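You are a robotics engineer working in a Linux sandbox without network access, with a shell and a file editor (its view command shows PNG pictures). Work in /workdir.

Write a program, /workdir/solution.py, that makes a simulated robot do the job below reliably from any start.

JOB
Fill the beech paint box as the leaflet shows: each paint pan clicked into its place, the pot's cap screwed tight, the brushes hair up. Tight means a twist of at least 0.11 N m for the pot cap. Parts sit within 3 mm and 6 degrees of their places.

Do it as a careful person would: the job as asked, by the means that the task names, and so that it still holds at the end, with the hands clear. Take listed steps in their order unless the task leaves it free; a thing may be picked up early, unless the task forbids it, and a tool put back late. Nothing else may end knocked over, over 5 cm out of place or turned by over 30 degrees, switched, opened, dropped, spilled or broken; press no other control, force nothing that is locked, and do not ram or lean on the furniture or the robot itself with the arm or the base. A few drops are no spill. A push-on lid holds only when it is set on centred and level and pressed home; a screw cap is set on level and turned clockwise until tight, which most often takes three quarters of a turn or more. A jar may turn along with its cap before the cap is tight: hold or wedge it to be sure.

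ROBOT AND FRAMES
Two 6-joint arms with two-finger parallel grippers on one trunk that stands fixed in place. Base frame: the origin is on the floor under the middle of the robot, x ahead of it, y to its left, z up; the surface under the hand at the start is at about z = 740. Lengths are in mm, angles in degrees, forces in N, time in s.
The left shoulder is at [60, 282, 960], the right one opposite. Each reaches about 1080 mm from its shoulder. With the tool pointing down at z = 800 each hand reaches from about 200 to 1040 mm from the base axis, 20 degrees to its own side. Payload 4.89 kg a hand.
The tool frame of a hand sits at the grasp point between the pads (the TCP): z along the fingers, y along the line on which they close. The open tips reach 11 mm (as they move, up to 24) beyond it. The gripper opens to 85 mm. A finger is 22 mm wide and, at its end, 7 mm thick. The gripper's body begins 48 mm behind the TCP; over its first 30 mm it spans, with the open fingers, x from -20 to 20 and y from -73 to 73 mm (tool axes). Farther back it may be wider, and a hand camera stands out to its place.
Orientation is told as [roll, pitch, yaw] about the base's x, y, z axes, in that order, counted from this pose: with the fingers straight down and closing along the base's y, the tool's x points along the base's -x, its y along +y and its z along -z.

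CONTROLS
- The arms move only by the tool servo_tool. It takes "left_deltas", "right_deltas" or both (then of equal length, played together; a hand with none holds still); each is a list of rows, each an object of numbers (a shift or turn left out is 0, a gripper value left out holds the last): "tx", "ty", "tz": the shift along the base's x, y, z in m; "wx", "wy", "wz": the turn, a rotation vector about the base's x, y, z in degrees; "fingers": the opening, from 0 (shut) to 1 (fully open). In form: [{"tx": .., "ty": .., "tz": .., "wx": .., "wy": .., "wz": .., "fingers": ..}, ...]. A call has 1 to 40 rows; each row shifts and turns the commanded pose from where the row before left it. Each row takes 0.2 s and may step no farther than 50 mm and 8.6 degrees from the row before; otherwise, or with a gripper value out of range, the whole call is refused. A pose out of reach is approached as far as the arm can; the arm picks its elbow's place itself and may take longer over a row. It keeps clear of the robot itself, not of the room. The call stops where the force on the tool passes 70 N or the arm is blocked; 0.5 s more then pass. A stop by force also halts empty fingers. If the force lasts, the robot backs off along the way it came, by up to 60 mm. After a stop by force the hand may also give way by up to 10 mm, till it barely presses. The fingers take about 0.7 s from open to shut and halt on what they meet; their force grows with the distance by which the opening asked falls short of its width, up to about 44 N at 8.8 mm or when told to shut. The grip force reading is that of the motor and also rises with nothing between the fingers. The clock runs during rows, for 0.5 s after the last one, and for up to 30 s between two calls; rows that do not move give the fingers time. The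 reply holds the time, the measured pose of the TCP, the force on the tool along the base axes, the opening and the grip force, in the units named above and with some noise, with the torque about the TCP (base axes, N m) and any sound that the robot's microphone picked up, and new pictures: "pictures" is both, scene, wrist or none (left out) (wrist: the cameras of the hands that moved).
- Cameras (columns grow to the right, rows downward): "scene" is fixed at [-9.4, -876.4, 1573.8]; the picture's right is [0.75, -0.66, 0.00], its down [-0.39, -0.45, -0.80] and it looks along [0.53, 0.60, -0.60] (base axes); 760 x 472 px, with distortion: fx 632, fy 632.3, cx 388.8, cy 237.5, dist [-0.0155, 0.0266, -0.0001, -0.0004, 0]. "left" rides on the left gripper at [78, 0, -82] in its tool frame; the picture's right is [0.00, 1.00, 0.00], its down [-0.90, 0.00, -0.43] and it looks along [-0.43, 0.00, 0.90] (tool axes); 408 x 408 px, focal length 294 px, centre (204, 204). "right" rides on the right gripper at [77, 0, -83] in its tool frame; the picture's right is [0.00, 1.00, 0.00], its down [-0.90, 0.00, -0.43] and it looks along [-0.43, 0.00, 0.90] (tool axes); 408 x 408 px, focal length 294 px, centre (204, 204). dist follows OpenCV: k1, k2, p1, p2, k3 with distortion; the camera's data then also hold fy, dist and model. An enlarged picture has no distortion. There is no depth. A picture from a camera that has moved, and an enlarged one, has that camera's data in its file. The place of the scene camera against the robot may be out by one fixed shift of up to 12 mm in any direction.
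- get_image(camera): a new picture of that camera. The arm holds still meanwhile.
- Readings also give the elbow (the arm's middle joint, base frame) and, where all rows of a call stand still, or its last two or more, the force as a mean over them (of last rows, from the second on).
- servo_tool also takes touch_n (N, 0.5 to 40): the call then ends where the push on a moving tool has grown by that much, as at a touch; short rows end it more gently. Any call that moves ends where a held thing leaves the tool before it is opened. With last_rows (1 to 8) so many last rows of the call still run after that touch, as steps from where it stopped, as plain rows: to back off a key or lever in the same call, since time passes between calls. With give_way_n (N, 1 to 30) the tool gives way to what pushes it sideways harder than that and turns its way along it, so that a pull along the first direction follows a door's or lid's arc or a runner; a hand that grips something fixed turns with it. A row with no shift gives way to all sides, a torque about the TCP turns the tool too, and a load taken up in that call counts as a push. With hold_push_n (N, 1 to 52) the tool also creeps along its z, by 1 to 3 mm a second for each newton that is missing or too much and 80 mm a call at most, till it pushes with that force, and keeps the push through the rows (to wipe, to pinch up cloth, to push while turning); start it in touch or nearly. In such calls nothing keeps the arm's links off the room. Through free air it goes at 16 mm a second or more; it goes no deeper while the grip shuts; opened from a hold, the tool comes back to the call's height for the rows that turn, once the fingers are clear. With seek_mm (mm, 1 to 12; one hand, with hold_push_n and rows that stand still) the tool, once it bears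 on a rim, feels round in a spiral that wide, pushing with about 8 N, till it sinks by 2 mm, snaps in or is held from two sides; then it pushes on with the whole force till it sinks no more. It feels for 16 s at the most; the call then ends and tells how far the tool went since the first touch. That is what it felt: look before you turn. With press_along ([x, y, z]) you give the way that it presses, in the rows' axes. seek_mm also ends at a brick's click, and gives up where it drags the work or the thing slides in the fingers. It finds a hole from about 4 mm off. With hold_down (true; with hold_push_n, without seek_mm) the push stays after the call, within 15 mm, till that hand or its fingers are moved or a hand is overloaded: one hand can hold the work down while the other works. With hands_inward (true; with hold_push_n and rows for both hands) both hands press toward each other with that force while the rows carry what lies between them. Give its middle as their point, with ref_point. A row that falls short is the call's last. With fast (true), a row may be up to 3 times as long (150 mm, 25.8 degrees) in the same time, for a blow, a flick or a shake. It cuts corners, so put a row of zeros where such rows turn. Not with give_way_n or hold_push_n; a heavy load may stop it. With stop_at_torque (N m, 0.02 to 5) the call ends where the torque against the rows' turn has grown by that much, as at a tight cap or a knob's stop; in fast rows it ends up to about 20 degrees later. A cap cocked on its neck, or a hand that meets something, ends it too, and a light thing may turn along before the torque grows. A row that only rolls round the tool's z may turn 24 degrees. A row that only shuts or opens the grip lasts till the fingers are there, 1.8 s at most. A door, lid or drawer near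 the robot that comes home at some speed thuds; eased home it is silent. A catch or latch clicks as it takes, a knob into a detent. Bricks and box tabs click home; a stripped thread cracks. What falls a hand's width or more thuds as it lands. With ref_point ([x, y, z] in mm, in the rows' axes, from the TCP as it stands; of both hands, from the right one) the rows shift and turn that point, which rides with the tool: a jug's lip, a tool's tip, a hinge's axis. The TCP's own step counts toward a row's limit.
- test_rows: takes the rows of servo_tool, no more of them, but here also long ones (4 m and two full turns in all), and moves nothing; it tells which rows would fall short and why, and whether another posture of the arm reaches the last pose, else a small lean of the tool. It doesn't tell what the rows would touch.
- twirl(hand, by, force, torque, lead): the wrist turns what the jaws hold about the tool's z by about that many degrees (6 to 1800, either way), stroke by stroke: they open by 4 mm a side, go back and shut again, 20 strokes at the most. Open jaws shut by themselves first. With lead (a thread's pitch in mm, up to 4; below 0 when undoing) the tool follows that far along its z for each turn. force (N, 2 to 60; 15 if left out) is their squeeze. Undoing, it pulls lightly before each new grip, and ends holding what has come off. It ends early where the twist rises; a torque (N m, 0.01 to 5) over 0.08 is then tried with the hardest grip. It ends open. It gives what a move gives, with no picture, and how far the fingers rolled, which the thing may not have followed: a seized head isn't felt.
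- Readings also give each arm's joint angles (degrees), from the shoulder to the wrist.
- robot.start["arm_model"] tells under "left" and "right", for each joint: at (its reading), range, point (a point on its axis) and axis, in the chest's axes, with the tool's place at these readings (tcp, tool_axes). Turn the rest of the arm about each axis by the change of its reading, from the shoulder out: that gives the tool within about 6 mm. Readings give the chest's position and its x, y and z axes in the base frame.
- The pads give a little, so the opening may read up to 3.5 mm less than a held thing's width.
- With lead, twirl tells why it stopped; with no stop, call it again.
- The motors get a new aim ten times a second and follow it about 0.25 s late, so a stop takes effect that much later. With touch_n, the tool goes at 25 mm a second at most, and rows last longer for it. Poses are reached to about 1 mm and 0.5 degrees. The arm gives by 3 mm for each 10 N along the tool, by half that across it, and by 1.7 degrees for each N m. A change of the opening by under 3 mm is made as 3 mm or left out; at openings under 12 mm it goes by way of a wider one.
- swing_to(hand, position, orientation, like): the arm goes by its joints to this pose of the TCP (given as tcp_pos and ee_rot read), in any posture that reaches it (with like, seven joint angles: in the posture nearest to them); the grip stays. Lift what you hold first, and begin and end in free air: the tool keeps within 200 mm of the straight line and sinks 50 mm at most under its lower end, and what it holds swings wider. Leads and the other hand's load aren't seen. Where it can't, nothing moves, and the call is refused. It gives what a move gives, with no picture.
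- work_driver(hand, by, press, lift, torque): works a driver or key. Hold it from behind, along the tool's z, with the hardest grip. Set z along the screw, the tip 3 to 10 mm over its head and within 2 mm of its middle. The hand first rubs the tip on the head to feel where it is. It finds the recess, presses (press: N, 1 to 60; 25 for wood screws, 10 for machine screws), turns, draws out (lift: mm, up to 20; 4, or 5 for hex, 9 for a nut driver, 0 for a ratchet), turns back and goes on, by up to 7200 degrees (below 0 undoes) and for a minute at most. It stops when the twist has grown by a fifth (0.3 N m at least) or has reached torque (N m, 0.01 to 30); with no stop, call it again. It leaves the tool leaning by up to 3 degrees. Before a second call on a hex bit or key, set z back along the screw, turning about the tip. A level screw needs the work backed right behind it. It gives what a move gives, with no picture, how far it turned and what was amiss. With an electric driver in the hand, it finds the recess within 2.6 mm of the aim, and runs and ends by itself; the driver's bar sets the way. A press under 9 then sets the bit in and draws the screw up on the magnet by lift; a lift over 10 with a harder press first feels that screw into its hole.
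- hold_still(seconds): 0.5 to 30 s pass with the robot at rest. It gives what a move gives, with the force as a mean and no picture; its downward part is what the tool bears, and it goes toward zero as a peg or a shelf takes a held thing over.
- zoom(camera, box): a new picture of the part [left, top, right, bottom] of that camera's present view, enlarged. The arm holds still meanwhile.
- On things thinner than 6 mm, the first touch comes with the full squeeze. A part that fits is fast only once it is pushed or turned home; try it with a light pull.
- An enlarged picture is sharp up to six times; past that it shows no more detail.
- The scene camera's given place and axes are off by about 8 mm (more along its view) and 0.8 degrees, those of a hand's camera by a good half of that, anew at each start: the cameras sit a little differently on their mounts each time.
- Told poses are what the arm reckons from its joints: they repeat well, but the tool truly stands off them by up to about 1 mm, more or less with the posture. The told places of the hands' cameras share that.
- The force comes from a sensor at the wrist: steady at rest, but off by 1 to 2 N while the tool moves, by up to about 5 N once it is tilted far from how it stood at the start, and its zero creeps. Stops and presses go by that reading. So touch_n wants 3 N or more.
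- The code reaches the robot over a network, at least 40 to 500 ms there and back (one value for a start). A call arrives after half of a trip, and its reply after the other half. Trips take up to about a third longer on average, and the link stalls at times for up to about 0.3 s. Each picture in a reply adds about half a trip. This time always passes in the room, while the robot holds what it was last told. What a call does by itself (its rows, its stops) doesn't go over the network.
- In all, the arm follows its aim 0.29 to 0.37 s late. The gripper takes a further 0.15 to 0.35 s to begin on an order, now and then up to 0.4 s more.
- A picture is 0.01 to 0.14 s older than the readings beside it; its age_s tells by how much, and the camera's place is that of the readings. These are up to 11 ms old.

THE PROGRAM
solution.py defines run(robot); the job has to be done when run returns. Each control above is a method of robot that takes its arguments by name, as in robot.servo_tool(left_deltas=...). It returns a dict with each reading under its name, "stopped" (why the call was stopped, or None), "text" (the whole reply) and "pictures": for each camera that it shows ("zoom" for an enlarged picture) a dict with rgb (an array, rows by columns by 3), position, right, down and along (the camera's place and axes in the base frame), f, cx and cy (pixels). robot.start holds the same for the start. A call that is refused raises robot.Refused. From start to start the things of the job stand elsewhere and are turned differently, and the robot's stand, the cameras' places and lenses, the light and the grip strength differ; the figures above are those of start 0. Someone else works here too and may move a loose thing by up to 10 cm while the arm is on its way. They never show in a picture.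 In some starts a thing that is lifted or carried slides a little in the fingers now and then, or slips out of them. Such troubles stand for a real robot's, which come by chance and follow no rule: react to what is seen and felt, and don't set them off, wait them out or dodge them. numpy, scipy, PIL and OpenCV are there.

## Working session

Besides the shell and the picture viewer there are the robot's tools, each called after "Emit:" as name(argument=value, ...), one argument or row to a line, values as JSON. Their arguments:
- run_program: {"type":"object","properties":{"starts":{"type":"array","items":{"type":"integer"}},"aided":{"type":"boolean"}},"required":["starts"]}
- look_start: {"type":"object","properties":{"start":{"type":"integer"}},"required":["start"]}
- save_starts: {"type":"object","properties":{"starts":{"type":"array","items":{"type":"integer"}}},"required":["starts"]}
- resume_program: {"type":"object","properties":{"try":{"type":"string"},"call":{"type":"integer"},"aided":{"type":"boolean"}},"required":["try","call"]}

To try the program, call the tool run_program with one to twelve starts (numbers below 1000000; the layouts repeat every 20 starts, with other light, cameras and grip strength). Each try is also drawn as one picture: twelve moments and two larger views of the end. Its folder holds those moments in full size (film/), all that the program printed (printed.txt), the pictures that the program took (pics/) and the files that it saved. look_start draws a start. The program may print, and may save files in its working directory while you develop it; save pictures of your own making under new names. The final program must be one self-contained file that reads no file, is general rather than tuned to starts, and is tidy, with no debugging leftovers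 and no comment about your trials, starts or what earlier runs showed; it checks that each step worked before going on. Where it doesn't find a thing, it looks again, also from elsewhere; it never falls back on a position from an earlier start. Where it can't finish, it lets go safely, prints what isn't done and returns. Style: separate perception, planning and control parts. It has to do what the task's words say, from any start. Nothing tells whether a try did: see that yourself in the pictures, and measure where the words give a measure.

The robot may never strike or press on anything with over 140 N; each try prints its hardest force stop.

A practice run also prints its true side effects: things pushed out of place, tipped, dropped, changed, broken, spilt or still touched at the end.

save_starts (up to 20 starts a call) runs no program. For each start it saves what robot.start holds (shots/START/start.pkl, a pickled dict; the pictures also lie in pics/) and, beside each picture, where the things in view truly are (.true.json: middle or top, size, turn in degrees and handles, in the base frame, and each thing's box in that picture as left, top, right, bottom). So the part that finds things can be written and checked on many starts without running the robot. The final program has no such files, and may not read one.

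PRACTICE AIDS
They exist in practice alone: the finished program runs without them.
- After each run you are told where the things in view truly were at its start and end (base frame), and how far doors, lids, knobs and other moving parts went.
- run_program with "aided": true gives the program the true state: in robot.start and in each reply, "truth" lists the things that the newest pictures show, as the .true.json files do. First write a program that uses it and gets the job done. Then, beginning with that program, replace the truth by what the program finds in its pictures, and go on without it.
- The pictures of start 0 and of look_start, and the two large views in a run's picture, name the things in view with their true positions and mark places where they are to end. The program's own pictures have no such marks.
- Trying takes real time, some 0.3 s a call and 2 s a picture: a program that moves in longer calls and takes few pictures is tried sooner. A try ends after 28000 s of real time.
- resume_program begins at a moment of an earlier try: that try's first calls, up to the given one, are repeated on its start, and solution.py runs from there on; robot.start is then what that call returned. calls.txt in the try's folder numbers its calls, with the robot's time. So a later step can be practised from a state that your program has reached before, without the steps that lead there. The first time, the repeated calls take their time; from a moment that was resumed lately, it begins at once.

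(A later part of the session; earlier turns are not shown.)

```bash
cd /workdir && cat dev/p3*.py
```

```text
# ---- Colours -----------------------------------------------------------------------------

def tints(picture):
    """Greenness, warmth and brightness; shadows change only the last."""
    red, green, blue = np.moveaxis(np.log(picture.blurred(1.2) + 6), -1, 0)
    return np.stack([green - (red + blue) / 2, red - blue, (red + green + blue) / 3], -1)


def table_tint(picture):
    """The tint of the pale green table; where little of it shows, the one learnt before."""
    tint, table = tints(picture), np.array(picture.eye.table_tint)
    for greenness, warmth in ((0.04, 0.35), (0.025, 0.2)):
        plain = (abs(tint[..., :2] - table[:2]) < [greenness, warmth]).all(-1)
        plain &= tint[..., 2] > np.log(55)
        if plain.mean() > 0.08:
            table = np.median(tint[plain], axis=0)
    return table


@lru_cache(16)
def against_table(picture):
    return np.float32(tints(picture) - table_tint(picture))


def bare_table(tint):
    return (abs(tint[..., 0]) < 0.03) & (abs(tint[..., 1]) < 0.2) & (tint[..., 2] > -1.2)


def bare_wood(tint):
    return (abs(tint[..., 0]) < 0.07) & (tint[..., 1] > 0.38) & (tint[..., 1] < 1.3)


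def has_hue(seen, tint):
    seen, tint = seen[..., :2], np.array(tint[:2])
    return (unit(seen) @ unit(tint) > 0.94) & (norm(seen) > 0.45 * norm(tint))


def tints_at(picture, points):
    return sample(against_table(picture), picture.project(points)[None])[0]


def colour_of(picture, shape, pose):
    """The tint of the shape's face, against the table right around it."""
    around = np.vstack([circle(shape.radius + extra, 0) for extra in (8, 14)])
    ring = tints_at(picture, around + shape.middle(pose))
    ring = ring[bare_table(ring)]
    table = np.median(ring, axis=0) if len(ring) > 8 else np.zeros(3)
    return np.median(tints_at(picture, apply(pose, shape.face)), axis=0) - table


def colour_gap(seen, tint, shading=0.22):
    """How unlike two tints are; strong colours vary more from camera to camera."""
    strength = norm(tint[:2])
    return norm((seen - np.array(tint)) / [0.04 + 0.09 * strength, 0.09 + 0.1 * strength, shading])


def likeness(seen, tint):
    """From 0 to 1, how well what is seen could be this tint, in light or shade."""
    return np.float32(1 / (1 + (colour_gap(seen, tint, 0.35) / 3) ** 4))


def coloured_points(picture, shape, pose):
    """Points that show the thing's colour, and whether that is the white of a pan's shell."""
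    shell = shape is PAN and angle_between(pose[:3, 2], picture.pose[:3, 3] - pose[:3, 3]) > 70
    return apply(pose, shape.face - 5 * Z * shell), shell


def has_its_colour(pictures, world, thing, pose):
    """Whether the thing's colour shows at this pose; in its place, only a pan's has to."""
    if thing.shape is not PAN and alike(pose, world.home(thing, pose), 8, 8):
        return True
    shares = []
    for picture in pictures:
        points, shell = coloured_points(picture, thing.shape, pose)
        shown = ~hidden(picture.pose[:3, 3], points, world.screens(thing))
        if shown.any():
            seen = tints_at(picture, points[shown])
            shares.append(likeness(seen, PAN_SHELL if shell else thing.tint).mean())
    log('  colour', thing.name, np.array(shares))
    return bool(shares) and np.median(shares) > 0.4


# ---- Finding the things as they were laid out --------------------------------------------

def match_from_above(pictures, probes, yaws, table, cell=4.0):
    """The score and the level pose at which most probes hit.

    A probe is a test on a picture's tints, points of one height that should pass it,
    and its weight.
    """
    xs, ys = np.arange(200, 1150, cell), np.arange(-750, 750, cell)
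    views = [(picture, against_table(picture), ~picture.covered([picture.hand]))
             for picture in pictures]
    maps, pad = [], int(300 / cell)
    for test, points, _ in probes:
        grid = np.stack(np.broadcast_arrays(xs[:, None], ys, table + points[0, 2]), -1)
        votes, seen = 0, 1e-3
        for picture, tint, clear in views:
            pixels = picture.project(grid)
            valid = picture.contains(pixels) * sample(np.float32(clear), pixels)
            votes = votes + valid * (2 * sample(np.float32(test(tint)), pixels) - 1)
            seen = seen + valid
        maps.append(np.pad(np.float32(votes / seen), pad))
    best = (-np.inf, None)
    for yaw in yaws:
        score = np.zeros((len(xs), len(ys)), np.float32)
        for votes, (_, points, weight) in zip(maps, probes):
            offsets = (points @ rot(Z * yaw).T / cell).round().astype(int) + pad
            score += sum(votes[i:i + len(xs), j:j + len(ys)] for i, j, _ in offsets) \
                * np.float32(weight / len(points))
        score = cv2.GaussianBlur(score, (0, 0), 1)
        if score.max() > best[0]:
            i, j = np.unravel_index(score.argmax(), score.shape)
            best = score.max(), level([xs[i], ys[j], table], yaw)
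    return best


def find_box(pictures, table):
    along, across = np.linspace(-120, 120, 13), np.linspace(-71, 71, 7)
    rim = np.vstack([block(along, both(71), [BOARD_TOP]), block(both(120), across, [BOARD_TOP]),
                     block((45, 115), across, [BOARD_TOP])])
    around = np.vstack([block(along, both(90), [10]), block(both(138), across, [10])])
    trays = block(np.linspace(-108, 19, 7), (-57, -32, -2, 23), [24])
    probes = [(bare_wood, rim, 0.5), (bare_table, around, 0.25),
              (lambda tint: ~bare_wood(tint) & ~bare_table(tint), trays, 0.25)]
    score, pose = match_from_above(pictures, probes, np.arange(0, 360, 5), table)
    log('find_box', round(score, 2), P6(pose))
    return pose if score > 0.45 else None


def find_leaflet(pictures, table):
    width = np.linspace(-195, 195, 14)
    probes = [(bare_table, block((-6, -14), width, [0]), 0.25),
              (bare_table, block([4], width, [6]), -0.25)]
    for rise in (20, 60, 100):
        probes.append((bare_table, block([rise * 0.51], (-204, -190, 190, 204), [rise]), -0.08))
        probes.append((bare_table, block([rise * 0.51], (-230, -216, 216, 230), [rise]), 0.08))
    score, pose = match_from_above(pictures, probes, np.arange(-40, 41, 1.5), table)
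    log('find_leaflet', round(score, 2), P6(pose))
    return pose if score > 0.5 else None


def strange_spots(picture, table, bodies):
    """The middles and sizes of the patches on the table that the bodies don't explain."""
    plain = bare_table(against_table(picture))
    known = picture.covered(bodies)
    hand = picture.covered([picture.hand])
    strange = np.uint8(~plain & ~known & ~hand)
    strange = cv2.morphologyEx(strange, cv2.MORPH_OPEN, np.ones((3, 3)))
    strange = cv2.morphologyEx(strange, cv2.MORPH_CLOSE, np.ones((3, 3)))
    cut_off = cv2.dilate(np.uint8(hand), np.ones((5, 5)), borderValue=1) > 0
    count, labels = cv2.connectedComponents(strange)
    for label in range(1, count):
        spot = labels == label
        points = picture.ground(np.argwhere(spot)[:, ::-1], table + 10)
        middle, radius = cv2.minEnclosingCircle(np.float32(points[:, :2]))
        if 9 < radius < 100 and not (spot & cut_off).any():
            yield np.array([*middle, table + 10]), 2 * radius


@dataclass
class Sighting:
    shape: Shape
    pose: np.ndarray
    quality: float
    tint: np.ndarray


def sighting(picture, shape, poses, reach, spread, bodies=(), cell=0.7):
    """Looks for the shape at the height of these poses, give or take the reach."""
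    score, pose = search(picture, shape, poses, reach, cell, bodies)
    middle, height = shape.middle(pose), shape.middle(poses[0])[2]
    pose = shifted(pose, picture.ground(picture.project(middle), height) - middle)
    result = fit([picture], shape, pose, cell * np.array([2, 1.4, 1]), spread, bodies)
    return Sighting(shape, result.pose, (score + result.support) / 2,
                    colour_of(picture, shape, result.pose))


def recognise(picture, spot, shapes, table):
    """What may stand upright at the spot; the shape that fits best comes first."""
    found = []
    for shape in shapes:
        place = picture.ground(picture.project(spot), table + shape.centre[2])
        poses = [level((*place[:2], table), yaw) for yaw in range(0, shape.period or 1, 6)]
        found.append(sighting(picture, shape, poses, 13, (8, 8, 1, 0.3, 0.3, 8)))
    return sorted(found, key=lambda each: -each.quality)


def long_patches(picture, tint, height, bodies):
    """The middles and yaws of the patches of this tint that are shaped like a brush's handle."""
    painted = has_hue(against_table(picture), tint) & ~picture.covered([picture.hand, *bodies])
    count, labels = cv2.connectedComponents(
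        cv2.morphologyEx(np.uint8(painted), cv2.MORPH_CLOSE, np.ones((3, 3))))
    for label in range(1, count):
        points = picture.ground(np.argwhere(labels == label)[:, ::-1], height)
        if len(points) > 40:
            _, spread, axes = np.linalg.svd(points - points.mean(0), full_matrices=False)
            if 55 < np.ptp(points @ axes[0]) < 125 and spread[0] > 4 * spread[1]:
                yield points.mean(0), np.degrees(np.arctan2(axes[0, 1], axes[0, 0]))


def recognise_brush(picture, brush, middle, yaw):
    """The brush along this line; its coloured handle tells which way it points."""
    found = []
    for way in (0, 180):
        poses = [level(middle, yaw + way + turn) @ turned(Y * 90) @ frame(-44 * Z)
                 for turn in range(-8, 9, 2)]
        seen = sighting(picture, brush.shape, poses, 16, (8, 8, 1, 1, 1, 5))
        along = np.arange(2, 126, 2)
        painted = has_hue(tints_at(picture, apply(seen.pose, np.outer(along, Z))), brush.tint)
        found.append((seen.quality + (painted == (along < 88)).mean(), seen))
    return max(found, key=first)[1]


def assign(sightings, things):
    """Pairs things with the sightings that have their shape and colour."""
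    costs = np.full((len(things), len(sightings)), 4.0)
    for (i, thing), (j, seen) in product(enumerate(things), enumerate(sightings)):
        if seen.shape is thing.shape:
            costs[i, j] = min(colour_gap(seen.tint, thing.tint), 4)
    return [(things[i], sightings[j])
            for i, j in zip(*linear_sum_assignment(costs)) if costs[i, j] < 4]


# ---- Finding a thing that may lie anyhow, in pictures from several sides -----------------

def judge(pictures, world, thing, pose, radii, turn=8.0):
    """Fits the pose, and weighs the edges that speak for it against those that don't.

    In the weighing each picture may stand a little off, as the arm does.
    """
    shape, screens = thing.shape, world.screens(thing)
    pose = fit(pictures, shape, pose, radii, (4, 4, 4, turn, turn, turn), screens).pose
    views = [fit([picture], shape, pose, radii[-2:], (0.3, 0.3, 0.3, 0.1, 0.1, 0.1), screens)
             for picture in pictures]
    evidence = sum(view.length * (view.support - 0.5) for view in views)
    log('  judge', thing.name, round(evidence), 'support', np.array([v.support for v in views]), 'length', round(sum(v.length for v in views)), thing.shape.middle(pose), 'up', pose[2, :3])
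    return evidence * has_its_colour(pictures, world, thing, pose), pose


class Locator:
    """Tries a thing in all the poses in which it may have come to rest."""

    def __init__(self, pictures, world, thing, middle, cell):
        self.pictures, self.world, self.thing, self.cell = pictures, world, thing, cell
        self.clues = [Clues(picture, middle, cell, 48, [
            likeness(against_table(picture), tint) for tint in (thing.tint, PAN_SHELL)])
            for picture in pictures]

    def placer(self, middle, reach, rise):
        """A function from a rotation to the score and pose of its best place near the middle."""
        world, shape = self.world, self.thing.shape
        across = np.arange(-reach, reach, self.cell)
        places = middle + np.stack(np.meshgrid(
            across, across, np.arange(-rise, rise, 1.5 * self.cell)), -1).reshape(-1, 3)
        clear = world.distances(places, world.parts(self.thing))
        places, clear = places[clear > 2], clear[clear > 2]
        clear = np.minimum(clear, world.distances(places, world.fixtures()))
        places, clear = places[clear > -1], clear[clear > -1]
        shifts = [clues.shifts(middle, places) for clues in self.clues]

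        def place(rotation):
            pose = frame(middle, rotation) @ frame(-shape.centre)
            under = middle[2] - shape.lowest(pose)
            scores = np.zeros(len(places), np.float32)
            for clues, shift in zip(self.clues, shifts):
                points, shell = coloured_points(clues.picture, shape, pose)
                scores += (clues.edge_scores(shape, pose)
                           + 0.4 * clues.layer_scores(int(shell), points))[shift]
            scores *= (places[:, 2] - under > world.table - 2) & (clear < under + 14)
            if not scores.any():
                return 0.0, pose
            return scores.max(), shifted(pose, places[scores.argmax()] - middle)

        return place

    def guesses(self, middle, reach):
        """The likeliest level poses within the reach."""
        shape, found = self.thing.shape, []
        step = min(8.0, np.degrees(4 / shape.radius))
        offsets = np.arange(-(reach // 50), reach // 50 + 1) * 50
        for tile in block(offsets, offsets, [0]):
            if norm(tile) <= reach + 10:
                place = self.placer(np.r_[(middle + tile)[:2], self.world.table + 28], 25, 26)
                for up in RESTING_UPS[shape]:
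                    yaws = np.arange(0, (shape.period or 1) if up[2] else 360, step)
                    found.append(max((place(shape.resting(up, (0, 0, 0), yaw)[:3, :3])
                                      for yaw in yaws), key=first))
        return [pose for _, pose in sorted(found, key=first)[-8:]]

    def tilted(self, pose):
        """The best pose near this one, however it may be propped up."""
        place = self.placer(self.thing.shape.middle(pose), 9, 12)
        for turns in (block(range(-36, 37, 12), range(-36, 37, 12), [0]),
                      block(*[(-6, 0, 6)] * 3), block(*[(-3, 0, 3)] * 3)):
            _, pose = max((place(rot(turn) @ pose[:3, :3]) for turn in turns), key=first)
        return pose


def locate(pictures, world, thing, middle, reach):
    """The thing's pose, if the pictures show it within the reach of the point; else None."""
    cell = max(0.7, 1.8 / pictures[0].density(middle))
    locator = Locator(pictures, world, thing, middle, cell)
    poses = locator.guesses(middle, reach)
    poses += [locator.tilted(pose) for pose in poses] + world.stances(thing)
    radii = cell * np.array([2.5, 1.7, 1.2, 0.8])
    evidence, pose = max((judge(pictures, world, thing, pose, radii) for pose in poses), key=first)
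    log('locate', thing.name, 'evidence', round(evidence), thing.shape.middle(pose), 'up', pose[2, :3])
    return thing.shape.settled(pose) if evidence > 35 else None


def at_home(pictures, world, thing):
    """Whether the pictures show the thing in its place, and all the way down."""
    radii = (3, 2, 1.2, 0.8) if thing.shape.slender else (1.2, 0.9, 0.7)
    evidence, pose = max((judge(pictures, world, thing, pose, radii)
                          for pose in world.stances(thing)), key=first)
    above = world.off_home(thing, pose)[1]
    log('at_home', thing.name, round(evidence), np.array(world.off_home(thing, pose)))
    return evidence > 0 and world.on_seat(thing, pose) and not (thing.proud and above > 1.2)
```

```bash
cd /workdir && cat dev/p4*.py
```

```text
# ======================================================================================
# Planning
# ======================================================================================

class Kinematics:
    """One arm's joints, from the model that the robot tells."""

    def __init__(self, start, side):
        model = start["arm_model"][side]
        chest = frame(start["chest position"], np.array(start["chest axes"]).T)
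        self.live = np.array([np.any(axis) for axis in model["axis"]])
        self.zero = np.array(model["at"])[self.live]
        self.low, self.high = np.array(model["range"])[self.live].T
        self.points = apply(chest, model["point"])[self.live]
        self.axes = unit(np.array(model["axis"])[self.live] @ chest[:3, :3].T)
        tool_axes = Rotation.from_matrix(np.array(model["tool_axes"]).T).as_matrix()
        self.tool = chest @ frame(model["tcp"], tool_axes)

    def forward(self, joints):
        """The tool's pose, and a point on each joint's axis with its direction."""
        turn, shift = np.eye(3), np.zeros(3)
        points, axes = np.empty((6, 3)), np.empty((6, 3))
        for i, angle in enumerate(joints - self.zero):
            points[i], axes[i] = turn @ self.points[i] + shift, turn @ self.axes[i]
            turn = turn @ rot(self.axes[i] * angle)
            shift = points[i] - turn @ self.points[i]
        return frame(shift, turn) @ self.tool, points, axes

    def follow(self, pose, joints):
        """The joint angles for a pose, carried on from nearby ones; None if out of reach."""
        joints = joints.copy()
        for _ in range(40):
            tool, points, axes = self.forward(joints)
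            error = np.r_[(pose[:3, 3] - tool[:3, 3]) / 300,
                          np.radians(rotvec(pose[:3, :3] @ tool[:3, :3].T))]
            if np.abs(error).max() < 5e-4:
                return joints
            jacobian = np.r_[np.cross(axes, tool[:3, 3] - points).T / 300, axes.T]
            step = np.degrees(np.linalg.solve(jacobian.T @ jacobian + 1e-5 * np.eye(6),
                                              jacobian.T @ error))
            joints += step * min(1.0, 25 / np.abs(step).max())
            joints[2] = max(joints[2], self.low[2])
        return None

    def solve(self, pose):
        """The joint angles for a pose in the arm's usual posture; None if out of reach."""
        joints = self.zero.copy()
        tool = self.forward(joints)[0]
        heading = rotvec(self.roll_between(tool, pose))[2]
        joints[5] += heading * np.sign(self.axes[5] @ self.tool[:3, 2])
        joints = self.follow(pose, joints)
        if joints is None:
            return None
        joints[5] = (joints[5] + 180) % 360 - 180
        return joints

    @staticmethod
    def roll_between(a, b):
        """The part of the turn from pose a to pose b that is a roll about the tool's z."""
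        local = a[:3, :3].T @ b[:3, :3]
        roll = np.arctan2(local[1, 0] - local[0, 1], local[0, 0] + local[1, 1])
        return rot(Z * np.degrees(roll))

    def slack(self, joints):
        """How many degrees the joints stay from their ends, and from a straight elbow or wrist."""
        if joints is None:
            return -np.inf
        ends = np.minimum(joints - self.low, self.high - joints)
        return min(ends.min(), joints[2] - 12, joints[4] - 12, 168 - joints[4])


def skin_of(corners, spacing):
    """Points all over the block that holds these corners."""
    spans = list(zip(corners.min(0), corners.max(0)))
    points = block(*[np.linspace(a, b, int(np.ceil((b - a) / spacing)) + 1) for a, b in spans])
    return points[(np.isclose(points, corners.min(0)) | np.isclose(points, corners.max(0))).any(1)]


@lru_cache(None)
def hand_skin(gap):
    """Points all over the hand, each with the distance that it has to keep from other things."""
    solids = hand_shape(gap).solids
    tips = np.vstack([skin_of(solid.corners, 6) for solid in solids[:4]])
    rest = np.vstack([skin_of(solid.corners, 12) for solid in solids[4:]]
                     + [skin_of(corners, 12) for corners in WRIST]
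                     + [lathe(*[(40, z) for z in range(-170, -94, 15)], count=16)])
    return np.vstack([tips, rest]), np.r_[np.full(len(tips), 1.0), np.full(len(rest), 5.0)]


def arm_points(kinematics, joints):
    """Points along the wrist and the forearm, which are some 55 mm thick around them."""
    tool, points, _ = kinematics.forward(joints)
    spine = [apply(tool, -170 * Z), apply(tool, -242 * Z), points[4], points[3], points[2]]
    return np.vstack([np.linspace(a, b, 4) for a, b in zip(spine, spine[1:])])


def arm_bodies(kinematics, joints, gap, margin):
    """The whole arm, as something to keep clear of."""
    tool, points, _ = kinematics.forward(joints)
    spine = [apply(tool, -140 * Z), apply(tool, -242 * Z), *points[4:0:-1]]
    ball = unit(block(*[(-1, 0, 1)] * 3))
    links = [Solid(np.vstack([a + radius * ball, b + radius * ball]))
             for a, b, radius in zip(spine, spine[1:], (50, 62, 62, 65, 80))]
    wrist = [Solid(apply(tool, corners)) for corners in WRIST]
    return [(Shape("arm", links + wrist), frame(), margin), (hand_shape(round(gap)), tool, margin)]


def room_for(world, kinematics, pose, joints, gap, bodies, load=None):
    """The room left around the arm, the hand and its load (points in the tool frame)."""
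    points, margins = hand_skin(round(gap))
    if load is not None:
        points, margins = np.vstack([points, load]), np.r_[margins, np.ones(len(load))]
    links = arm_points(kinematics, joints)
    return world.room(np.vstack([apply(pose, points), links]),
                      np.r_[margins, np.full(len(links), 58.0)], bodies)


def reachable(world, arm, pose, gap, bodies, rise=0.0):
    """The joints and the room at a pose that the arm can take, and rise or back off from."""
    kinematics, joints = arm.kinematics, arm.kinematics.solve(pose)
    if kinematics.slack(joints) < 9 or any(alike(pose, other, 65, 12) for other in arm.barred):
        return None
    aways = [shifted(pose, way * part) for way in (Z, -pose[:3, 2])
             for part in (rise / 3, rise) if rise]
    if any(kinematics.slack(kinematics.follow(away, joints)) < 7 for away in aways[1::2]):
        return None
    room = min(room_for(world, kinematics, each, joints, gap, bodies + arm.neighbour)
               for each in (pose, *aways))
    return (joints, room) if room > 0 else None


def outreach(arm, point):
    """How far the point lies over on the other arm's side."""
    return max(0.0, -point[1] if arm.side == "left" else point[1])


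# ---- Paths -------------------------------------------------------------------------------

EMPTY_STEP, LOADED_STEP, ROW_TURN = 45.0, 28.0, 8.0


def line(start, end, step=EMPTY_STEP):
    """Poses from after the start up to the end, each within a row of the one before."""
    shift, turn = end[:3, 3] - start[:3, 3], rotvec(end @ inverse(start))
    count = max(1, int(np.ceil(max(norm(shift) / step, norm(turn) / ROW_TURN))))
    return [frame(start[:3, 3] + shift * part, rot(turn * part) @ start[:3, :3])
            for part in np.arange(1, count + 1) / count]


def crossing(kinematics, corners, ends, joints, step):
    """Poses along the corners, turning from one end to the other as the joints would."""
    lengths = np.r_[0, np.cumsum(norm(np.diff(corners, axis=0)) + 1e-6)]
    turns = [kinematics.forward(angles)[0][:3, :3] for angles in np.linspace(*joints, 13)]
    turns[0], turns[-1] = (end[:3, :3] for end in ends)
    swept = np.r_[0, np.cumsum([norm(rotvec(b @ a.T)) + 1e-6 for a, b in zip(turns, turns[1:])])]
    count = int(np.ceil(max(lengths[-1] / step, swept[-1] / ROW_TURN)))
    shares = np.arange(1, count + 1) / count
    rotations = Slerp(swept / swept[-1], Rotation.from_matrix(turns))(shares).as_matrix()
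    places = np.array([np.interp(shares * lengths[-1], lengths, axis) for axis in corners.T]).T
    return [frame(place, rotation) for place, rotation in zip(places, rotations)]


def routes(world, kinematics, ends, joints, step):
    """Paths up, across and down to the end; the lowest and straightest come first."""
    a, b = (pose[:3, 3] for pose in ends)
    back = min(a[0], b[0], world.leaflet[0, 3] if world.leaflet is not None else np.inf)
    detours = [[]] + [[(max(420, back - extra), y) for y in ys] for extra in (0, 90, 200)
                      for ys in ([(a[1] + b[1]) / 2], [a[1], b[1]])]
    choices = product((0, 30, 70, 130, 200), enumerate(detours))
    for lift, (_, detour) in sorted(choices, key=lambda choice: choice[0] + 35 * choice[1][0]):
        height = min(a[2], b[2]) + lift
        tops = [shifted(pose, Z * max(0, height - pose[2, 3])) for pose in ends]
        corners = np.array([tops[0][:3, 3], *[(x, y, height) for x, y in detour], tops[1][:3, 3]])
        path = crossing(kinematics, corners, ends, joints, step)
        if height > a[2] + 1:
            path = line(ends[0], tops[0], step) + [tops[0]] + path
        if height > b[2] + 1:
            path = path + [tops[1]] + line(tops[1], ends[1], step)
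        yield path


def plan_path(world, kinematics, start, joints, end, gap, bodies, load=None):
    """The first route that keeps clear of everything; from a tight start it has to lead away."""
    def room(pose, angles):
        return room_for(world, kinematics, pose, angles, gap, bodies, load)

    def is_clear(path):
        angles = joints
        for before, pose in zip([start, *path], path):
            angles = kinematics.follow(pose, angles)
            if kinematics.slack(angles) < min(3, kinematics.slack(joints) - 10):
                return False
            for each in line(before, pose, 23):
                if room(each, angles) < min(needed, at_first + norm((each - start)[:3, 3]) / 5):
                    return False
        return True

    last = kinematics.solve(end)
    if kinematics.slack(last) < 3:
        return None
    at_first = room(start, joints) - 2
    needed = np.clip(min(at_first, room(end, last) - 2), -1, 10)
    step = EMPTY_STEP if load is None else LOADED_STEP
    return next(filter(is_clear, routes(world, kinematics, (start, end), (joints, last), step)),
                None)


def free_roll(world, arm, cap, step):
    """Poses that turn the hand about the cap's axis, as far as the wrist and the room allow."""
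    poses, joints, bodies = [], arm.joints, world.obstacles(cap, cap.base)
    for count in range(1, 80):
        pose = swivelled(arm.pose, cap.pose[:3, 3], Z * step * count)
        joints = arm.kinematics.follow(pose, joints)
        if arm.kinematics.slack(joints) < 4 or \
                room_for(world, arm.kinematics, pose, joints, arm.gap, bodies) < 0:
            break
        poses.append(pose)
    return poses


# ---- Grasps ------------------------------------------------------------------------------

HOVER = 50.0


def styles(leans, asides=(0,), floors=(2.5,)):
    """Groups of (lean, shift aside, finger tips' height above the thing's bottom), best first."""
    return [sorted({(lean * a, aside * b, floor) for a, b in product((1, -1), (1, -1))})
            for floor, aside, lean in product(floors, asides, leans)]


PLAIN_STYLES = styles((0, 9))
LEANING_STYLES = styles((18, 28))
AWKWARD_STYLES = styles((0, 9, 18, 28), (0, 6), (2.2, 5, 7))
BRUSH_STYLES = styles((18, 27, 36), floors=(-5, 2))
LYING_BRUSH_STYLES = styles((0, 18, 36), floors=(2,))


@dataclass
class Transfer:
    """One way to carry a thing: the arm, the tool's pose in the thing's frame, and the goal."""
    arm: object
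    hold: np.ndarray
    width: float
    goal: np.ndarray
    home: bool

    @property
    def opening(self):
        return self.width + 11


def closing_axes(shape, ups):
    """The directions along which the jaws can hold the thing with either of these sides up."""
    if abs(ups[0] @ ups[1]) < 0.5:
        axes = [np.cross(*ups)]
    elif shape.period:
        axes = [axis for axis in np.eye(3) if abs(axis @ ups[0]) < 0.5]
    elif abs(ups[0][2]) > 0.5:
        axes = [rot(Z * yaw) @ X for yaw in range(0, 180, 30)]
    else:
        axes = [np.cross(Z, ups[0])]
    return [sign * axis for axis in axes for sign in (1, -1)]


@lru_cache(None)
def flank(shape, closing):
    """The points of the shape that a pad closing along this direction can touch."""
    solid = shape.solids[0]
    points = block(*map(np.arange, solid.corners.min(0) + 0.3, solid.corners.max(0)))
    points = points[solid.distance(points) < 0]
    return points[points @ closing > (points @ closing).max() - 0.6]


def holds(shape, ups, place_floor, style):
    """The tool's poses in the thing's frame that suit both its sides up, with the widths held."""
    lean, aside, pick_floor = style
    point = shape.centre if shape.grasp is None else shape.grasp
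    tips_over = ups[0] @ ups[1] < 0.5 and not shape.slender
    for closing in closing_axes(shape, ups):
        along = rot(closing * lean) @ -unit(ups[0] + ups[1])
        across, options = np.cross(closing, along), []
        for shift in range(-12, 13, 2) if tips_over else [aside]:
            tip = point + across * shift
            tip += along * min(8.0, *[
                (tip @ up - shape.bottom(up) - 11 * abs(across @ up) - floor) / -(along @ up)
                for up, floor in zip(ups, (pick_floor, place_floor))])
            touched = flank(shape, tuple(closing.round(3))) - tip
            touched = touched[(touched @ along < 0) & (abs(touched @ across) < 11)]
            options.append((len(touched), tip, touched))
        count, tip, touched = max(options, key=first)
        if count and norm(np.ptp(touched, axis=0)) > 5:
            width = np.ptp(shape.corners @ closing)
            yield frame(tip - along * tip_reach(width), np.c_[across, closing, along]), width


class Planner:
    """Chooses the arm and the hold for the next thing to be done with a thing."""

    def __init__(self, world, arms, thing):
        self.world, self.arms, self.thing = world, arms, thing
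        self.others, self.known = world.obstacles(thing), {}

    def once(self, question, arm, tool, gap):
        """The answer to a question about a pose of the hand; it is worked out only once."""
        key = question, arm, round(gap), *np.round(tool[:3] * [100, 100, 100, 3]).ravel()
            self.known[key] = question(arm, tool, gap)

    def joints(self, arm, tool, gap):
        found = reachable(self.world, arm, tool, gap, self.others, HOVER)
        return found and found[0]

    def box_in_view(self, arm, tool, gap):
        """The length of the box's edges that the camera sees from a little above this pose."""
        view = arm.wide.seen_from(shifted(tool, Z * (self.thing.depth + 15)), gap)
        bodies = [view.hand, *self.world.parts(self.thing)]
        return visible_edges(view, BOX, self.world.box, bodies)[3].sum()

    def ranked(self, pose, grips, goals, home):
        """The transfers that these holds allow, the handiest and best seen first."""
        options, screens = [], self.world.screens(self.thing)
        for arm, (hold, width), goal in product(self.arms, grips, goals):
            if home and (goal @ hold @ arm.eye.mount)[2, 2] > -0.5:
                continue
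            pick = self.once(self.joints, arm, pose @ hold, width + 11)
            place = None if pick is None else self.once(self.joints, arm, goal @ hold, width + 7)
            if place is None:
                continue
            view = self.once(self.box_in_view, arm, goal @ hold, width) if home else np.inf
            unseen = hidden((pose @ hold @ arm.eye.mount)[:3, 3],
                            apply(pose, self.thing.shape.face), screens).mean()
            slack = min(map(arm.kinematics.slack, (pick, place)))
            cost = (abs(pick - place).max() + abs(pick - arm.joints).max() / 2
                    + 8 * max(0, 30 - slack) + outreach(arm, pose[:3, 3]) / 2 - 80 * arm.busy
                    + max(0, 350 - view) + 400 * unseen - 4 * width)
            options.append((cost, Transfer(arm, hold, width, goal, home)))
        return [transfer for _, transfer in sorted(options, key=first)]

    def has_path(self, pose, transfer):
        arm = transfer.arm
        start, end = (shifted(each @ transfer.hold, Z * HOVER) for each in (pose, transfer.goal))
        load = apply(inverse(transfer.hold), skin_of(self.thing.shape.corners, 12))
        return plan_path(self.world, arm.kinematics, start, arm.kinematics.solve(start), end,
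                         transfer.width, self.others + arm.neighbour, load) is not None

    def transfers(self, pose, goals, floor, groups, home):
        """The best few for each group of styles; a standing brush is taken from any side."""
        shape, ups = self.thing.shape, [upward(pose)]
        if shape.slender and ups[0][2]:
            ups = [rot(Z * yaw) @ X for yaw in range(0, 360, 20)]
        for group in groups:
            grips = [grip for up, style in product(ups, group)
                     for grip in holds(shape, (up, upward(goals[0])), floor, style)]
            yield from self.ranked(pose, grips, goals, home)[:4]

    def homeward(self, pose, groups):
        """The transfers from this pose into the thing's place."""
        thing, home = self.thing, self.world.home(self.thing)
        goals = [home @ turned(Z * yaw) for yaw in range(0, 360, thing.shape.period or 20)]
        if thing.shape.slender:
            return self.transfers(pose, goals, 0, BRUSH_STYLES, True)
        if tilt_of(pose) > 1:
            return iter(())
        return self.transfers(pose, goals, 5.5 if thing.base else thing.depth + 1.7, groups, True)

    def free_places(self, xs, ys, bodies):
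        """Those of these places on the table that have room around them."""
        reach = self.thing.shape.radius + 45
        around = np.vstack([circle(radius, 8, count=16) for radius in np.linspace(0, reach, 5)])
        return [place for place in block(xs, ys, [self.world.table])
                if self.world.distances(around + place, bodies).min() > 6]

    def relays(self):
        """The transfers to a place that both arms reach, a quarter turn nearer to upright."""
        shape, pose = self.thing.shape, self.thing.pose
        up = X if shape.slender or upward(pose)[2] < -0.5 else Z
        places = self.free_places(range(380, 700, 30), range(-330, 331, 30), self.others)
        places.sort(key=lambda place: norm(place - pose[:3, 3]) + abs(place[1])
                    + 1.5 * norm(place - self.world.box[:3, 3]))
        for place in places[:24:6]:
            goals = [shape.resting(up, place, yaw) for yaw in range(0, 360, 30)]
            if shape.slender or up[2] > 0.5:
                goals = [goal for goal in goals if any(self.homeward(goal, PLAIN_STYLES))]
            if goals:
                groups = LYING_BRUSH_STYLES if shape.slender else AWKWARD_STYLES
                yield from self.transfers(pose, goals, 2.2, groups, False)

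    def carry(self, afresh=False):
        """Straight home if that is easy; else, or to start afresh, by way of a free place."""
        pose = self.thing.pose
        direct, relays = self.homeward(pose, PLAIN_STYLES), self.relays()
        ways = chain(*((relays, direct) if afresh else (direct, relays)),
                     self.homeward(pose, LEANING_STYLES))
        return next((transfer for transfer in ways if self.has_path(pose, transfer)), None)

    def put_back(self, arm, box_doubt):
        """Where the held thing came from or, if the box may be there, the nearest free place."""
        world, shape, source = self.world, self.thing.shape, arm.source
        bodies, middle = self.others + [(BOX, world.box, box_doubt)], shape.middle(source)
        if box_doubt and world.distances(middle[None] + 30 * Z, bodies[-1:]) < 30:
            places = self.free_places(range(380, 800, 30), range(-480, 481, 30), bodies)
            for place in sorted(places, key=lambda place: norm(place - middle)):
                pose = shape.lowered(shifted(source, place - middle), world.table)
                if reachable(world, arm, shifted(pose @ inverse(arm.held), 5 * Z), OPEN,
                             bodies, HOVER):
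                    return pose
        return source

    def regrip(self):
        """A hold on the thing where it stands."""
        pose = self.thing.pose
        return next(self.transfers(pose, [pose], 5.5, PLAIN_STYLES, False), None)

    def press(self):
        """A pose of the shut fingers just above the thing."""
        pose, above = self.thing.pose, self.thing.shape.size[2] + tip_reach(0) + 6
        grips = [(hand_pose(Z * above, yaw=yaw), 0) for yaw in range(0, 360, 90)]
        return next(iter(self.ranked(pose, grips, [pose], False)), None)


# ---- Viewpoints --------------------------------------------------------------------------

def hand_pose(position, roll=0.0, pitch=0.0, yaw=0.0):
    turn = Rotation.from_euler("xyz", [roll, pitch, yaw], degrees=True).as_matrix()
    return frame(position, turn @ FINGERS_DOWN)


def viewpoints(world, arm, target, distance):
    """Safe poses, with their joints, that have the target a little above the picture's middle."""
    bodies, found = world.obstacles(), []
    for roll, pitch, yaw in product((-20, 0, 20), (0, 25, 42), range(-140, 141, 35)):
        pose = turned(Z * yaw) @ hand_pose((0, 0, 0), roll, pitch)
        pose = shifted(pose, target - apply(pose @ arm.eye.mount, unit(Z - 0.12 * Y) * distance))
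        reach = reachable(world, arm, pose, OPEN, bodies)
        if reach and reach[1] > 20:
            found.append((pose, reach[0]))
    return found


def spread_out(arm, options, count, difference):
    """That many of the viewpoints: the nearest one, and those most unlike the ones before."""
    chosen = sorted(options, key=lambda option: abs(option[1] - arm.joints).max())[:1]
    while 0 < len(chosen) < min(count, len(options)):
        chosen.append(max(options, key=lambda option: min(
            difference(option, other) for other in chosen)))
    return chosen


def calibration_viewpoints(world, arm, count):
    """Poses over the box that are turned far from each other, in the order of the wrist's roll."""
    def difference(a, b):
        return min(90, norm(rotvec(a[0] @ inverse(b[0])))) \
            + 2 * angle_between(a[0][:3, 2], b[0][:3, 2])

    chosen = spread_out(arm, viewpoints(world, arm, BOX.middle(world.box), 310), count, difference)
    return [pose for pose, _ in sorted(chosen, key=lambda option: option[1][5])]


def stereo_viewpoints(world, arms, target, distance):
    """An arm, and up to three poses from which it sees the target from different sides."""
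    def difference(a, b):
        return min(45, angle_between(a[0][:3, :3] @ sight, b[0][:3, :3] @ sight)) \
            - abs(a[1] - b[1]).max() / 20

    options = []
    for arm in arms:
        sight = arm.eye.mount[:3, 2]
        views = spread_out(arm, viewpoints(world, arm, target, distance), 3, difference)
        worth = sum(difference(*pair) for pair in combinations(views, 2)) \
            + 25 * arm.busy - outreach(arm, target) / 6
        options.append((worth + 100 * len(views), arm, [pose for pose, _ in views]))
    return max(options, key=first)[1:]


def overview_poses(side, other_ones):
    """High poses from which a hand sees its half of the table."""
    sign, shift = (1 if side == "left" else -1), 70 * other_ones
    return [hand_pose((x - shift, sign * (y - shift), 1045), pitch=pitch) for x, y, pitch in
            ((640, 450, 25), (640, 150, 25), (780, 150, 0), (780, 450, 0))]


def parking_pose(side):
    return hand_pose((400, 480 if side == "left" else -480, 1020))


def parked_bodies(arm):
    return arm_bodies(arm.kinematics, arm.kinematics.solve(parking_pose(arm.side)), OPEN, 40.0)
```

```bash
cd /workdir && cat dev/p5*.py
```

```text
# ======================================================================================
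# Control
# ======================================================================================

class Trouble(Exception):
    """A step did not work out; it may be tried again."""


class Arm:
    """One arm with its gripper and camera."""

    def __init__(self, robot, side):
        self.robot, self.side = robot, side
        self.kinematics = Kinematics(robot.start, side)
        self.bias = frame()     # from the told pose to the one that the camera's place implies
        self.busy = True        # not parked
        self.table = None       # the table's height as this arm reckons it
        self.thing = None       # what it holds,
        self.held = None        # that thing's pose in the tool frame,
        self.source = None      # and where it was taken from
        self.heard = ""
        self.read(robot.start)
        picture = robot.start["pictures"][side]
        self.eye = Eye(inverse(self.pose) @ camera_pose(picture))
        self.wide = Picture(picture, self.eye, self.gap)

    def read(self, reply):
        self.told = hand_pose(reply[self.side + "_tcp_pos"], *reply[self.side + "_ee_rot"])
        self.joints = np.array(reply[self.side + "_joint angles"])[self.kinematics.live]
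        self.gap = reply[self.side + "_finger_gap"]
        self.stopped = reply["stopped"] or ""
        self.heard += str(reply.get("heard", ""))
        self.stands_at(self.told @ self.bias)

    def stands_at(self, pose):
        self.pose = pose
        if self.thing:
            self.thing.pose = pose @ self.held

    def hold(self, thing, pose):
        self.thing, self.held, thing.pose = thing, inverse(self.pose) @ pose, pose

    @property
    def load(self):
        """Points on what it holds, in the tool frame."""
        return apply(self.held, skin_of(self.thing.shape.corners, 12)) if self.thing else None

    def send(self, rows, **options):
        gap = self.gap
        try:
            self.read(self.robot.servo_tool(**{self.side + "_deltas": rows}, **options))
        except self.robot.Refused as refusal:
            raise Trouble(f"a move was refused ({refusal})") from refusal
        if self.thing and ("left the tool" in self.stopped or self.gap < gap - 4):
            brief(self, 'slip')
            self.thing = None
            raise Trouble("it slipped out of the fingers")

    def move(self, poses, gap=None, **options):
        """Goes through the poses; unless it is feeling its way, it has to arrive."""
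        rows = []
        for before, after in zip([self.pose, *poses], poses):
            step = np.r_[(after[:3, 3] - before[:3, 3]) / 1000, rotvec(after @ inverse(before))]
            rows.append(dict(zip(("tx", "ty", "tz", "wx", "wy", "wz"), map(float, step))))
        if gap is not None:
            rows[0]["fingers"] = float(gap / OPEN)
        for start in range(0, len(rows), 40):
            self.send(rows[start:start + 40], **options)
            if self.stopped:
                break
        miss = inverse(self.pose) @ poses[-1]
        if not options and (norm(miss[:3, 3]) > 8 or norm(rotvec(miss)) > 4):
            brief(self, 'missed')
            raise Trouble("the arm did not get where it was sent")

    def go(self, pose):
        self.move(line(self.pose, pose, LOADED_STEP))

    def rise(self, height):
        self.go(shifted(self.pose, Z * height))

    def feel(self, pose, force=4.0, step=4.0):
        """Goes slowly toward the pose; tells whether it met something."""
        self.move(line(self.pose, pose, step), touch_n=force)
        return bool(self.stopped)

    def feel_down(self, depth, force=4.0, step=3.0):
        return self.feel(shifted(self.pose, -Z * depth), force, step)

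    def push_down(self, force):
        """Pushes with that force for a moment, and then eases off."""
        self.send([{}] * 8, hold_push_n=force)
        brief(self, 'pressed')
        self.send([{"tz": 0.04}])

    def fingers(self, gap):
        self.send([{"fingers": float(gap / OPEN)}])

    def let_go(self):
        self.thing = None
        self.fingers(self.gap + 9)
        self.go(self.pose @ frame(-Z * HOVER))

    def look(self, point=None, width=None):
        """A picture of the whole view, or of a field of that width around the point."""
        size = self.wide.size
        middle, half = size / 2, size[0] / 2
        if point is not None:
            local = apply(inverse(self.pose @ self.eye.mount @ self.eye.error), point)
            half = np.clip(self.wide.focus * width / 2 / local[2], half / 6, half)
            middle = np.clip(middle + self.wide.focus * local[:2] / local[2], half, size - half)
        box = [float(edge) for edge in (*(middle - half), *(middle + half))]
        picture = Picture(self.robot.zoom(camera=self.side, box=box)["pictures"]["zoom"],
                          self.eye, self.gap)
        self.bias = inverse(self.told) @ picture.tool
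        self.stands_at(picture.tool)
        return picture


class Mover:
    """Takes the arms from place to place without touching anything."""

    def __init__(self, world, arms):
        self.world, self.arms = world, arms

    def other(self, arm):
        return self.arms[arm is self.arms[0]]

    def busy_first(self):
        return sorted(self.arms, key=lambda arm: not arm.busy)

    def travel(self, arm, pose, gap=None):
        other = self.other(arm)
        bodies = self.world.obstacles(arm.thing) + arm_bodies(
            other.kinematics, other.joints, other.gap, 25.0)
        path = plan_path(self.world, arm.kinematics, arm.pose, arm.joints, pose,
                         max(gap or 0, arm.gap), bodies, arm.load)
        if path is None:
            log('no path', arm.side, P6(arm.pose), arm.joints, P6(pose))
            raise Trouble("there is no clear way for the arm")
        arm.busy = True
        arm.move(path, gap)

    def park(self, arm):
        if arm.busy:
            self.travel(arm, parking_pose(arm.side))
            arm.busy = False

    def send(self, arm, pose, gap=None):
        """Gets the other arm out of the way, and this one to the pose."""
        self.park(self.other(arm))
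        self.travel(arm, pose, gap)


class Scout:
    """Moves the cameras about to learn where everything is."""

    def __init__(self, world, mover):
        self.world, self.mover, self.arms = world, mover, mover.arms
        self.sweeps = 0

    def sweep(self):
        """Takes each arm in turn over its half of the table, with a picture from each stop."""
        self.sweeps += 1
        for arm in self.mover.busy_first():
            poses = overview_poses(arm.side, self.sweeps // 3 % 2)
            if apart(poses[-1], arm.pose) < apart(poses[0], arm.pose):
                poses.reverse()
            for pose in poses:
                self.mover.send(arm, pose, OPEN)
                yield arm, arm.look()

    def survey(self):
        """Finds the box and the leaflet, calibrates both cameras and takes stock."""
        world, pictures = self.world, []
        for arm in self.arms:
            arm.go(hand_pose((*arm.pose[:2, 3], max(1045, arm.pose[2, 3]))))
        for _ in range(4):
            pictures += [picture for _, picture in self.sweep()]
            world.box = find_box(pictures, world.table)
            world.leaflet = find_leaflet(pictures, world.table)
            if world.box is not None and world.leaflet is not None:
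                break
        else:
            raise Trouble("the paint box or its leaflet is not to be seen")
        for arm in self.mover.busy_first():
            arm.eye.table_tint = np.median(
                [table_tint(picture) for picture in pictures if picture.eye is arm.eye], axis=0)
            self.calibrate(arm)
        world.table = np.mean([arm.table for arm in self.arms])
        leaflet = find_leaflet(pictures, world.table)
        world.leaflet = world.leaflet if leaflet is None else leaflet
        self.take_stock()

    def view_box(self, arm):
        """Fits the box to what the arm sees from afar; None if it is not about where it was."""
        world = self.world
        wide = arm.look()
        _, pose = search(wide, BOX, [world.box @ turned(Z * yaw) for yaw in range(-6, 7, 2)], 25, 2.5)
        spread, bodies = (15, 15, 5, 1, 1, 4), world.parts()
        pose = fit([wide], BOX, pose, (5, 3, 2), spread, bodies).pose
        pictures = [wide] + [arm.look(apply(pose, (x, 0, BOARD_TOP)), 190) for x in (-55, 55)]
        result = fit(pictures, BOX, pose, (1.5, 0.8, 0.5), spread, bodies)
        log('view_box', round(result.support, 2), P6(inverse(world.box) @ result.pose))
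        return result if result.support > 0.5 else None

    def views_of_box(self, arm, count):
        """Fits of the box from that many sides; it is sought anew if it has been moved."""
        for _ in range(3):
            results = []
            for pose in calibration_viewpoints(self.world, arm, count):
                self.mover.send(arm, pose, OPEN)
                results.append(self.view_box(arm))
                if results[-1] is None:
                    break
            if results and results[-1]:
                return results
            box = find_box([picture for _, picture in self.sweep()], self.world.table)
            if box is not None:
                self.world.move_box(box)
        raise Trouble("the paint box is not to be seen")

    def check_box(self):
        pose = self.views_of_box(self.mover.busy_first()[0], 1)[0].pose
        self.world.move_box(level((*pose[:2, 3], self.world.table), yaw_of(pose)))

    def calibrate(self, arm):
        """Learns the camera's true mounting from views of the box, and its height by a touch."""
        world = self.world
        for _ in range(3):
            results = self.views_of_box(arm, 5)
            views = [agreed_matches(result) for result in results]
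            box = level((*results[-1].pose[:2, 3], world.table), yaw_of(results[-1].pose))
            box, disagreement = calibrate(arm.eye, views, box, 3.0)
            world.box = level(box[:3, 3], yaw_of(box))
            log('calibrated', arm.side, round(disagreement, 1), P6(world.box), P6(arm.eye.error))
            if disagreement < 4:
                box = level((*box[:2, 3], self.touch_board(arm)), yaw_of(box))
                if abs(box[2, 3] - world.box[2, 3]) < 5:
                    world.box = calibrate(arm.eye, views, box, 0.4)[0]
                arm.table = world.box[2, 3]
                log('touched', box[2, 3], P6(world.box), P6(arm.eye.error))
                return
        raise Trouble("the cameras cannot be calibrated")

    def touch_board(self, arm):
        """The table's height, from a touch of the shut fingers on the box's bare wood."""
        world, options = self.world, []
        spot = apply(world.box, (47, -8, BOARD_TOP + tip_reach(0) + 40))
        for pose in [hand_pose(spot, yaw=yaw) for yaw in range(-150, 151, 30)]:
            found = reachable(world, arm.kinematics, shifted(pose, -20 * Z), 0, world.obstacles())
            if found:
                options.append((abs(found[0] - arm.joints).max(), pose))
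        if not options:
            return world.box[2, 3]
        self.mover.send(arm, min(options, key=first)[1], 0)
        arm.look()
        arm.feel_down(48, step=4)
        height = arm.pose[2, 3] - tip_reach(0) - BOARD_TOP
        arm.rise(HOVER)
        return height

    def notice(self, arm, picture, things, bodies):
        """Zooms in on whatever in the picture the bodies don't explain, to see what it is."""
        found, shapes = [], [shape for shape in RESTING_UPS if not shape.slender]

        def keep(candidates):
            found.extend([seen for seen in candidates
                          if seen.quality > 0.42 and assign([seen], things)][:1])

        for brush in things:
            if brush.shape.slender:
                for middle, yaw in long_patches(picture, brush.tint, arm.table + BRUSH_HEIGHT, bodies):
                    keep([recognise_brush(arm.look(middle, 200), brush, middle, yaw)])
        bodies = bodies + [(seen.shape, seen.pose, 22) for seen in found]
        for spot, size in strange_spots(picture, arm.table, bodies):
            if size < 90 and all(norm(seen.shape.middle(seen.pose) - spot) > 14 for seen in found):
                keep(recognise(arm.look(spot, 100), spot, shapes, arm.table))
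        return found

    def known_bodies(self):
        return [(shape, pose, 5.0) for shape, pose, _ in self.world.parts() + self.world.fixtures()]

    def take_stock(self):
        """Sweeps the table for all the things that are not yet in the box."""
        wanted, found = [thing for thing in self.world.things if not thing.done], []
        for thing in wanted:
            thing.pose = None
        self.world.brush_rests.clear()
        for arm, picture in self.sweep():
            seen_before = [(seen.shape, seen.pose, 22 if seen.shape.slender else 5) for seen in found]
            found += self.notice(arm, picture, wanted, self.known_bodies() + seen_before)
            if len(assign(found, wanted)) == len(wanted):
                break
        for thing, seen in assign(found, wanted):
            thing.pose = seen.pose
            log('stock', thing.name, round(seen.quality, 2), round(colour_gap(seen.tint, thing.tint), 1), thing.shape.middle(seen.pose))
        for thing in wanted:
            if thing.shape.slender and thing.pose is not None:
                self.record(thing, self.examine(thing, thing.shape.middle(thing.pose), 20))

    def record(self, thing, pose):
        """Notes where a thing lies; a brush that lies high and level has its rest under it."""
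        world, thing.pose = self.world, pose
        if pose is not None and thing.shape.slender and abs(pose[2, 2]) < 0.06 \
                and abs(pose[2, 3] - world.table - BRUSH_HEIGHT) < 4:
            world.brush_rests[thing.name] = level(
                (*pose[:2, 3], world.table), np.degrees(np.arctan2(pose[1, 2], pose[0, 2])))

    def examine(self, thing, middle, reach):
        """The thing's pose if, seen from three sides, it lies within the reach of the point."""
        middle = np.array([*middle[:2], self.world.table + 18])
        width = 2 * (reach + thing.shape.radius) + 20
        arm, poses = stereo_viewpoints(self.world, self.arms, middle, max(280, 1.1 * width))
        pictures = []
        for pose in poses:
            self.mover.send(arm, pose, OPEN)
            pictures.append(arm.look(middle, width))
        return locate(pictures, self.world, thing, middle, reach) if len(poses) > 1 else None

    def likely_places(self, thing, last):
        """Points with a reach around them: its last place, strange spots, and the box."""
        radius = thing.shape.radius
        if last is not None:
            yield thing.shape.middle(last), 105
        for arm, picture in self.sweep():
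            for spot, size in strange_spots(picture, arm.table, self.known_bodies()):
                if 0.8 * radius < size < 2.5 * radius + 25:
                    yield spot, 60 if thing.shape.slender else 20
        for x in (-60, 60):
            yield apply(self.world.box, (x, 0, 0)), 105

    def find(self, thing):
        """Looks for a thing that has been moved or dropped, or was not seen so far."""
        last, thing.pose = thing.pose, None
        for middle, reach in self.likely_places(thing, last):
            log('find', thing.name, middle, reach)
            pose = self.examine(thing, middle, reach)
            if pose is not None and reach > 20:
                pose = self.examine(thing, thing.shape.middle(pose), 20)
            if pose is not None:
                return self.record(thing, pose)
        raise Trouble("it is nowhere to be seen")

    def inspect(self):
        """The things that, seen from three sides, are not in their places."""
        world, pictures = self.world, []
        results = self.views_of_box(self.mover.busy_first()[0], 3)
        world.move_box(level((*results[-1].pose[:2, 3], world.table), yaw_of(results[-1].pose)))
        for result in results:
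            for matches in result.matches:
                matches.picture.told = world.box @ inverse(result.pose) @ matches.picture.told
                pictures.append(matches.picture)
        return [thing for thing in world.things if thing.done and not at_home(pictures, world, thing)]
```

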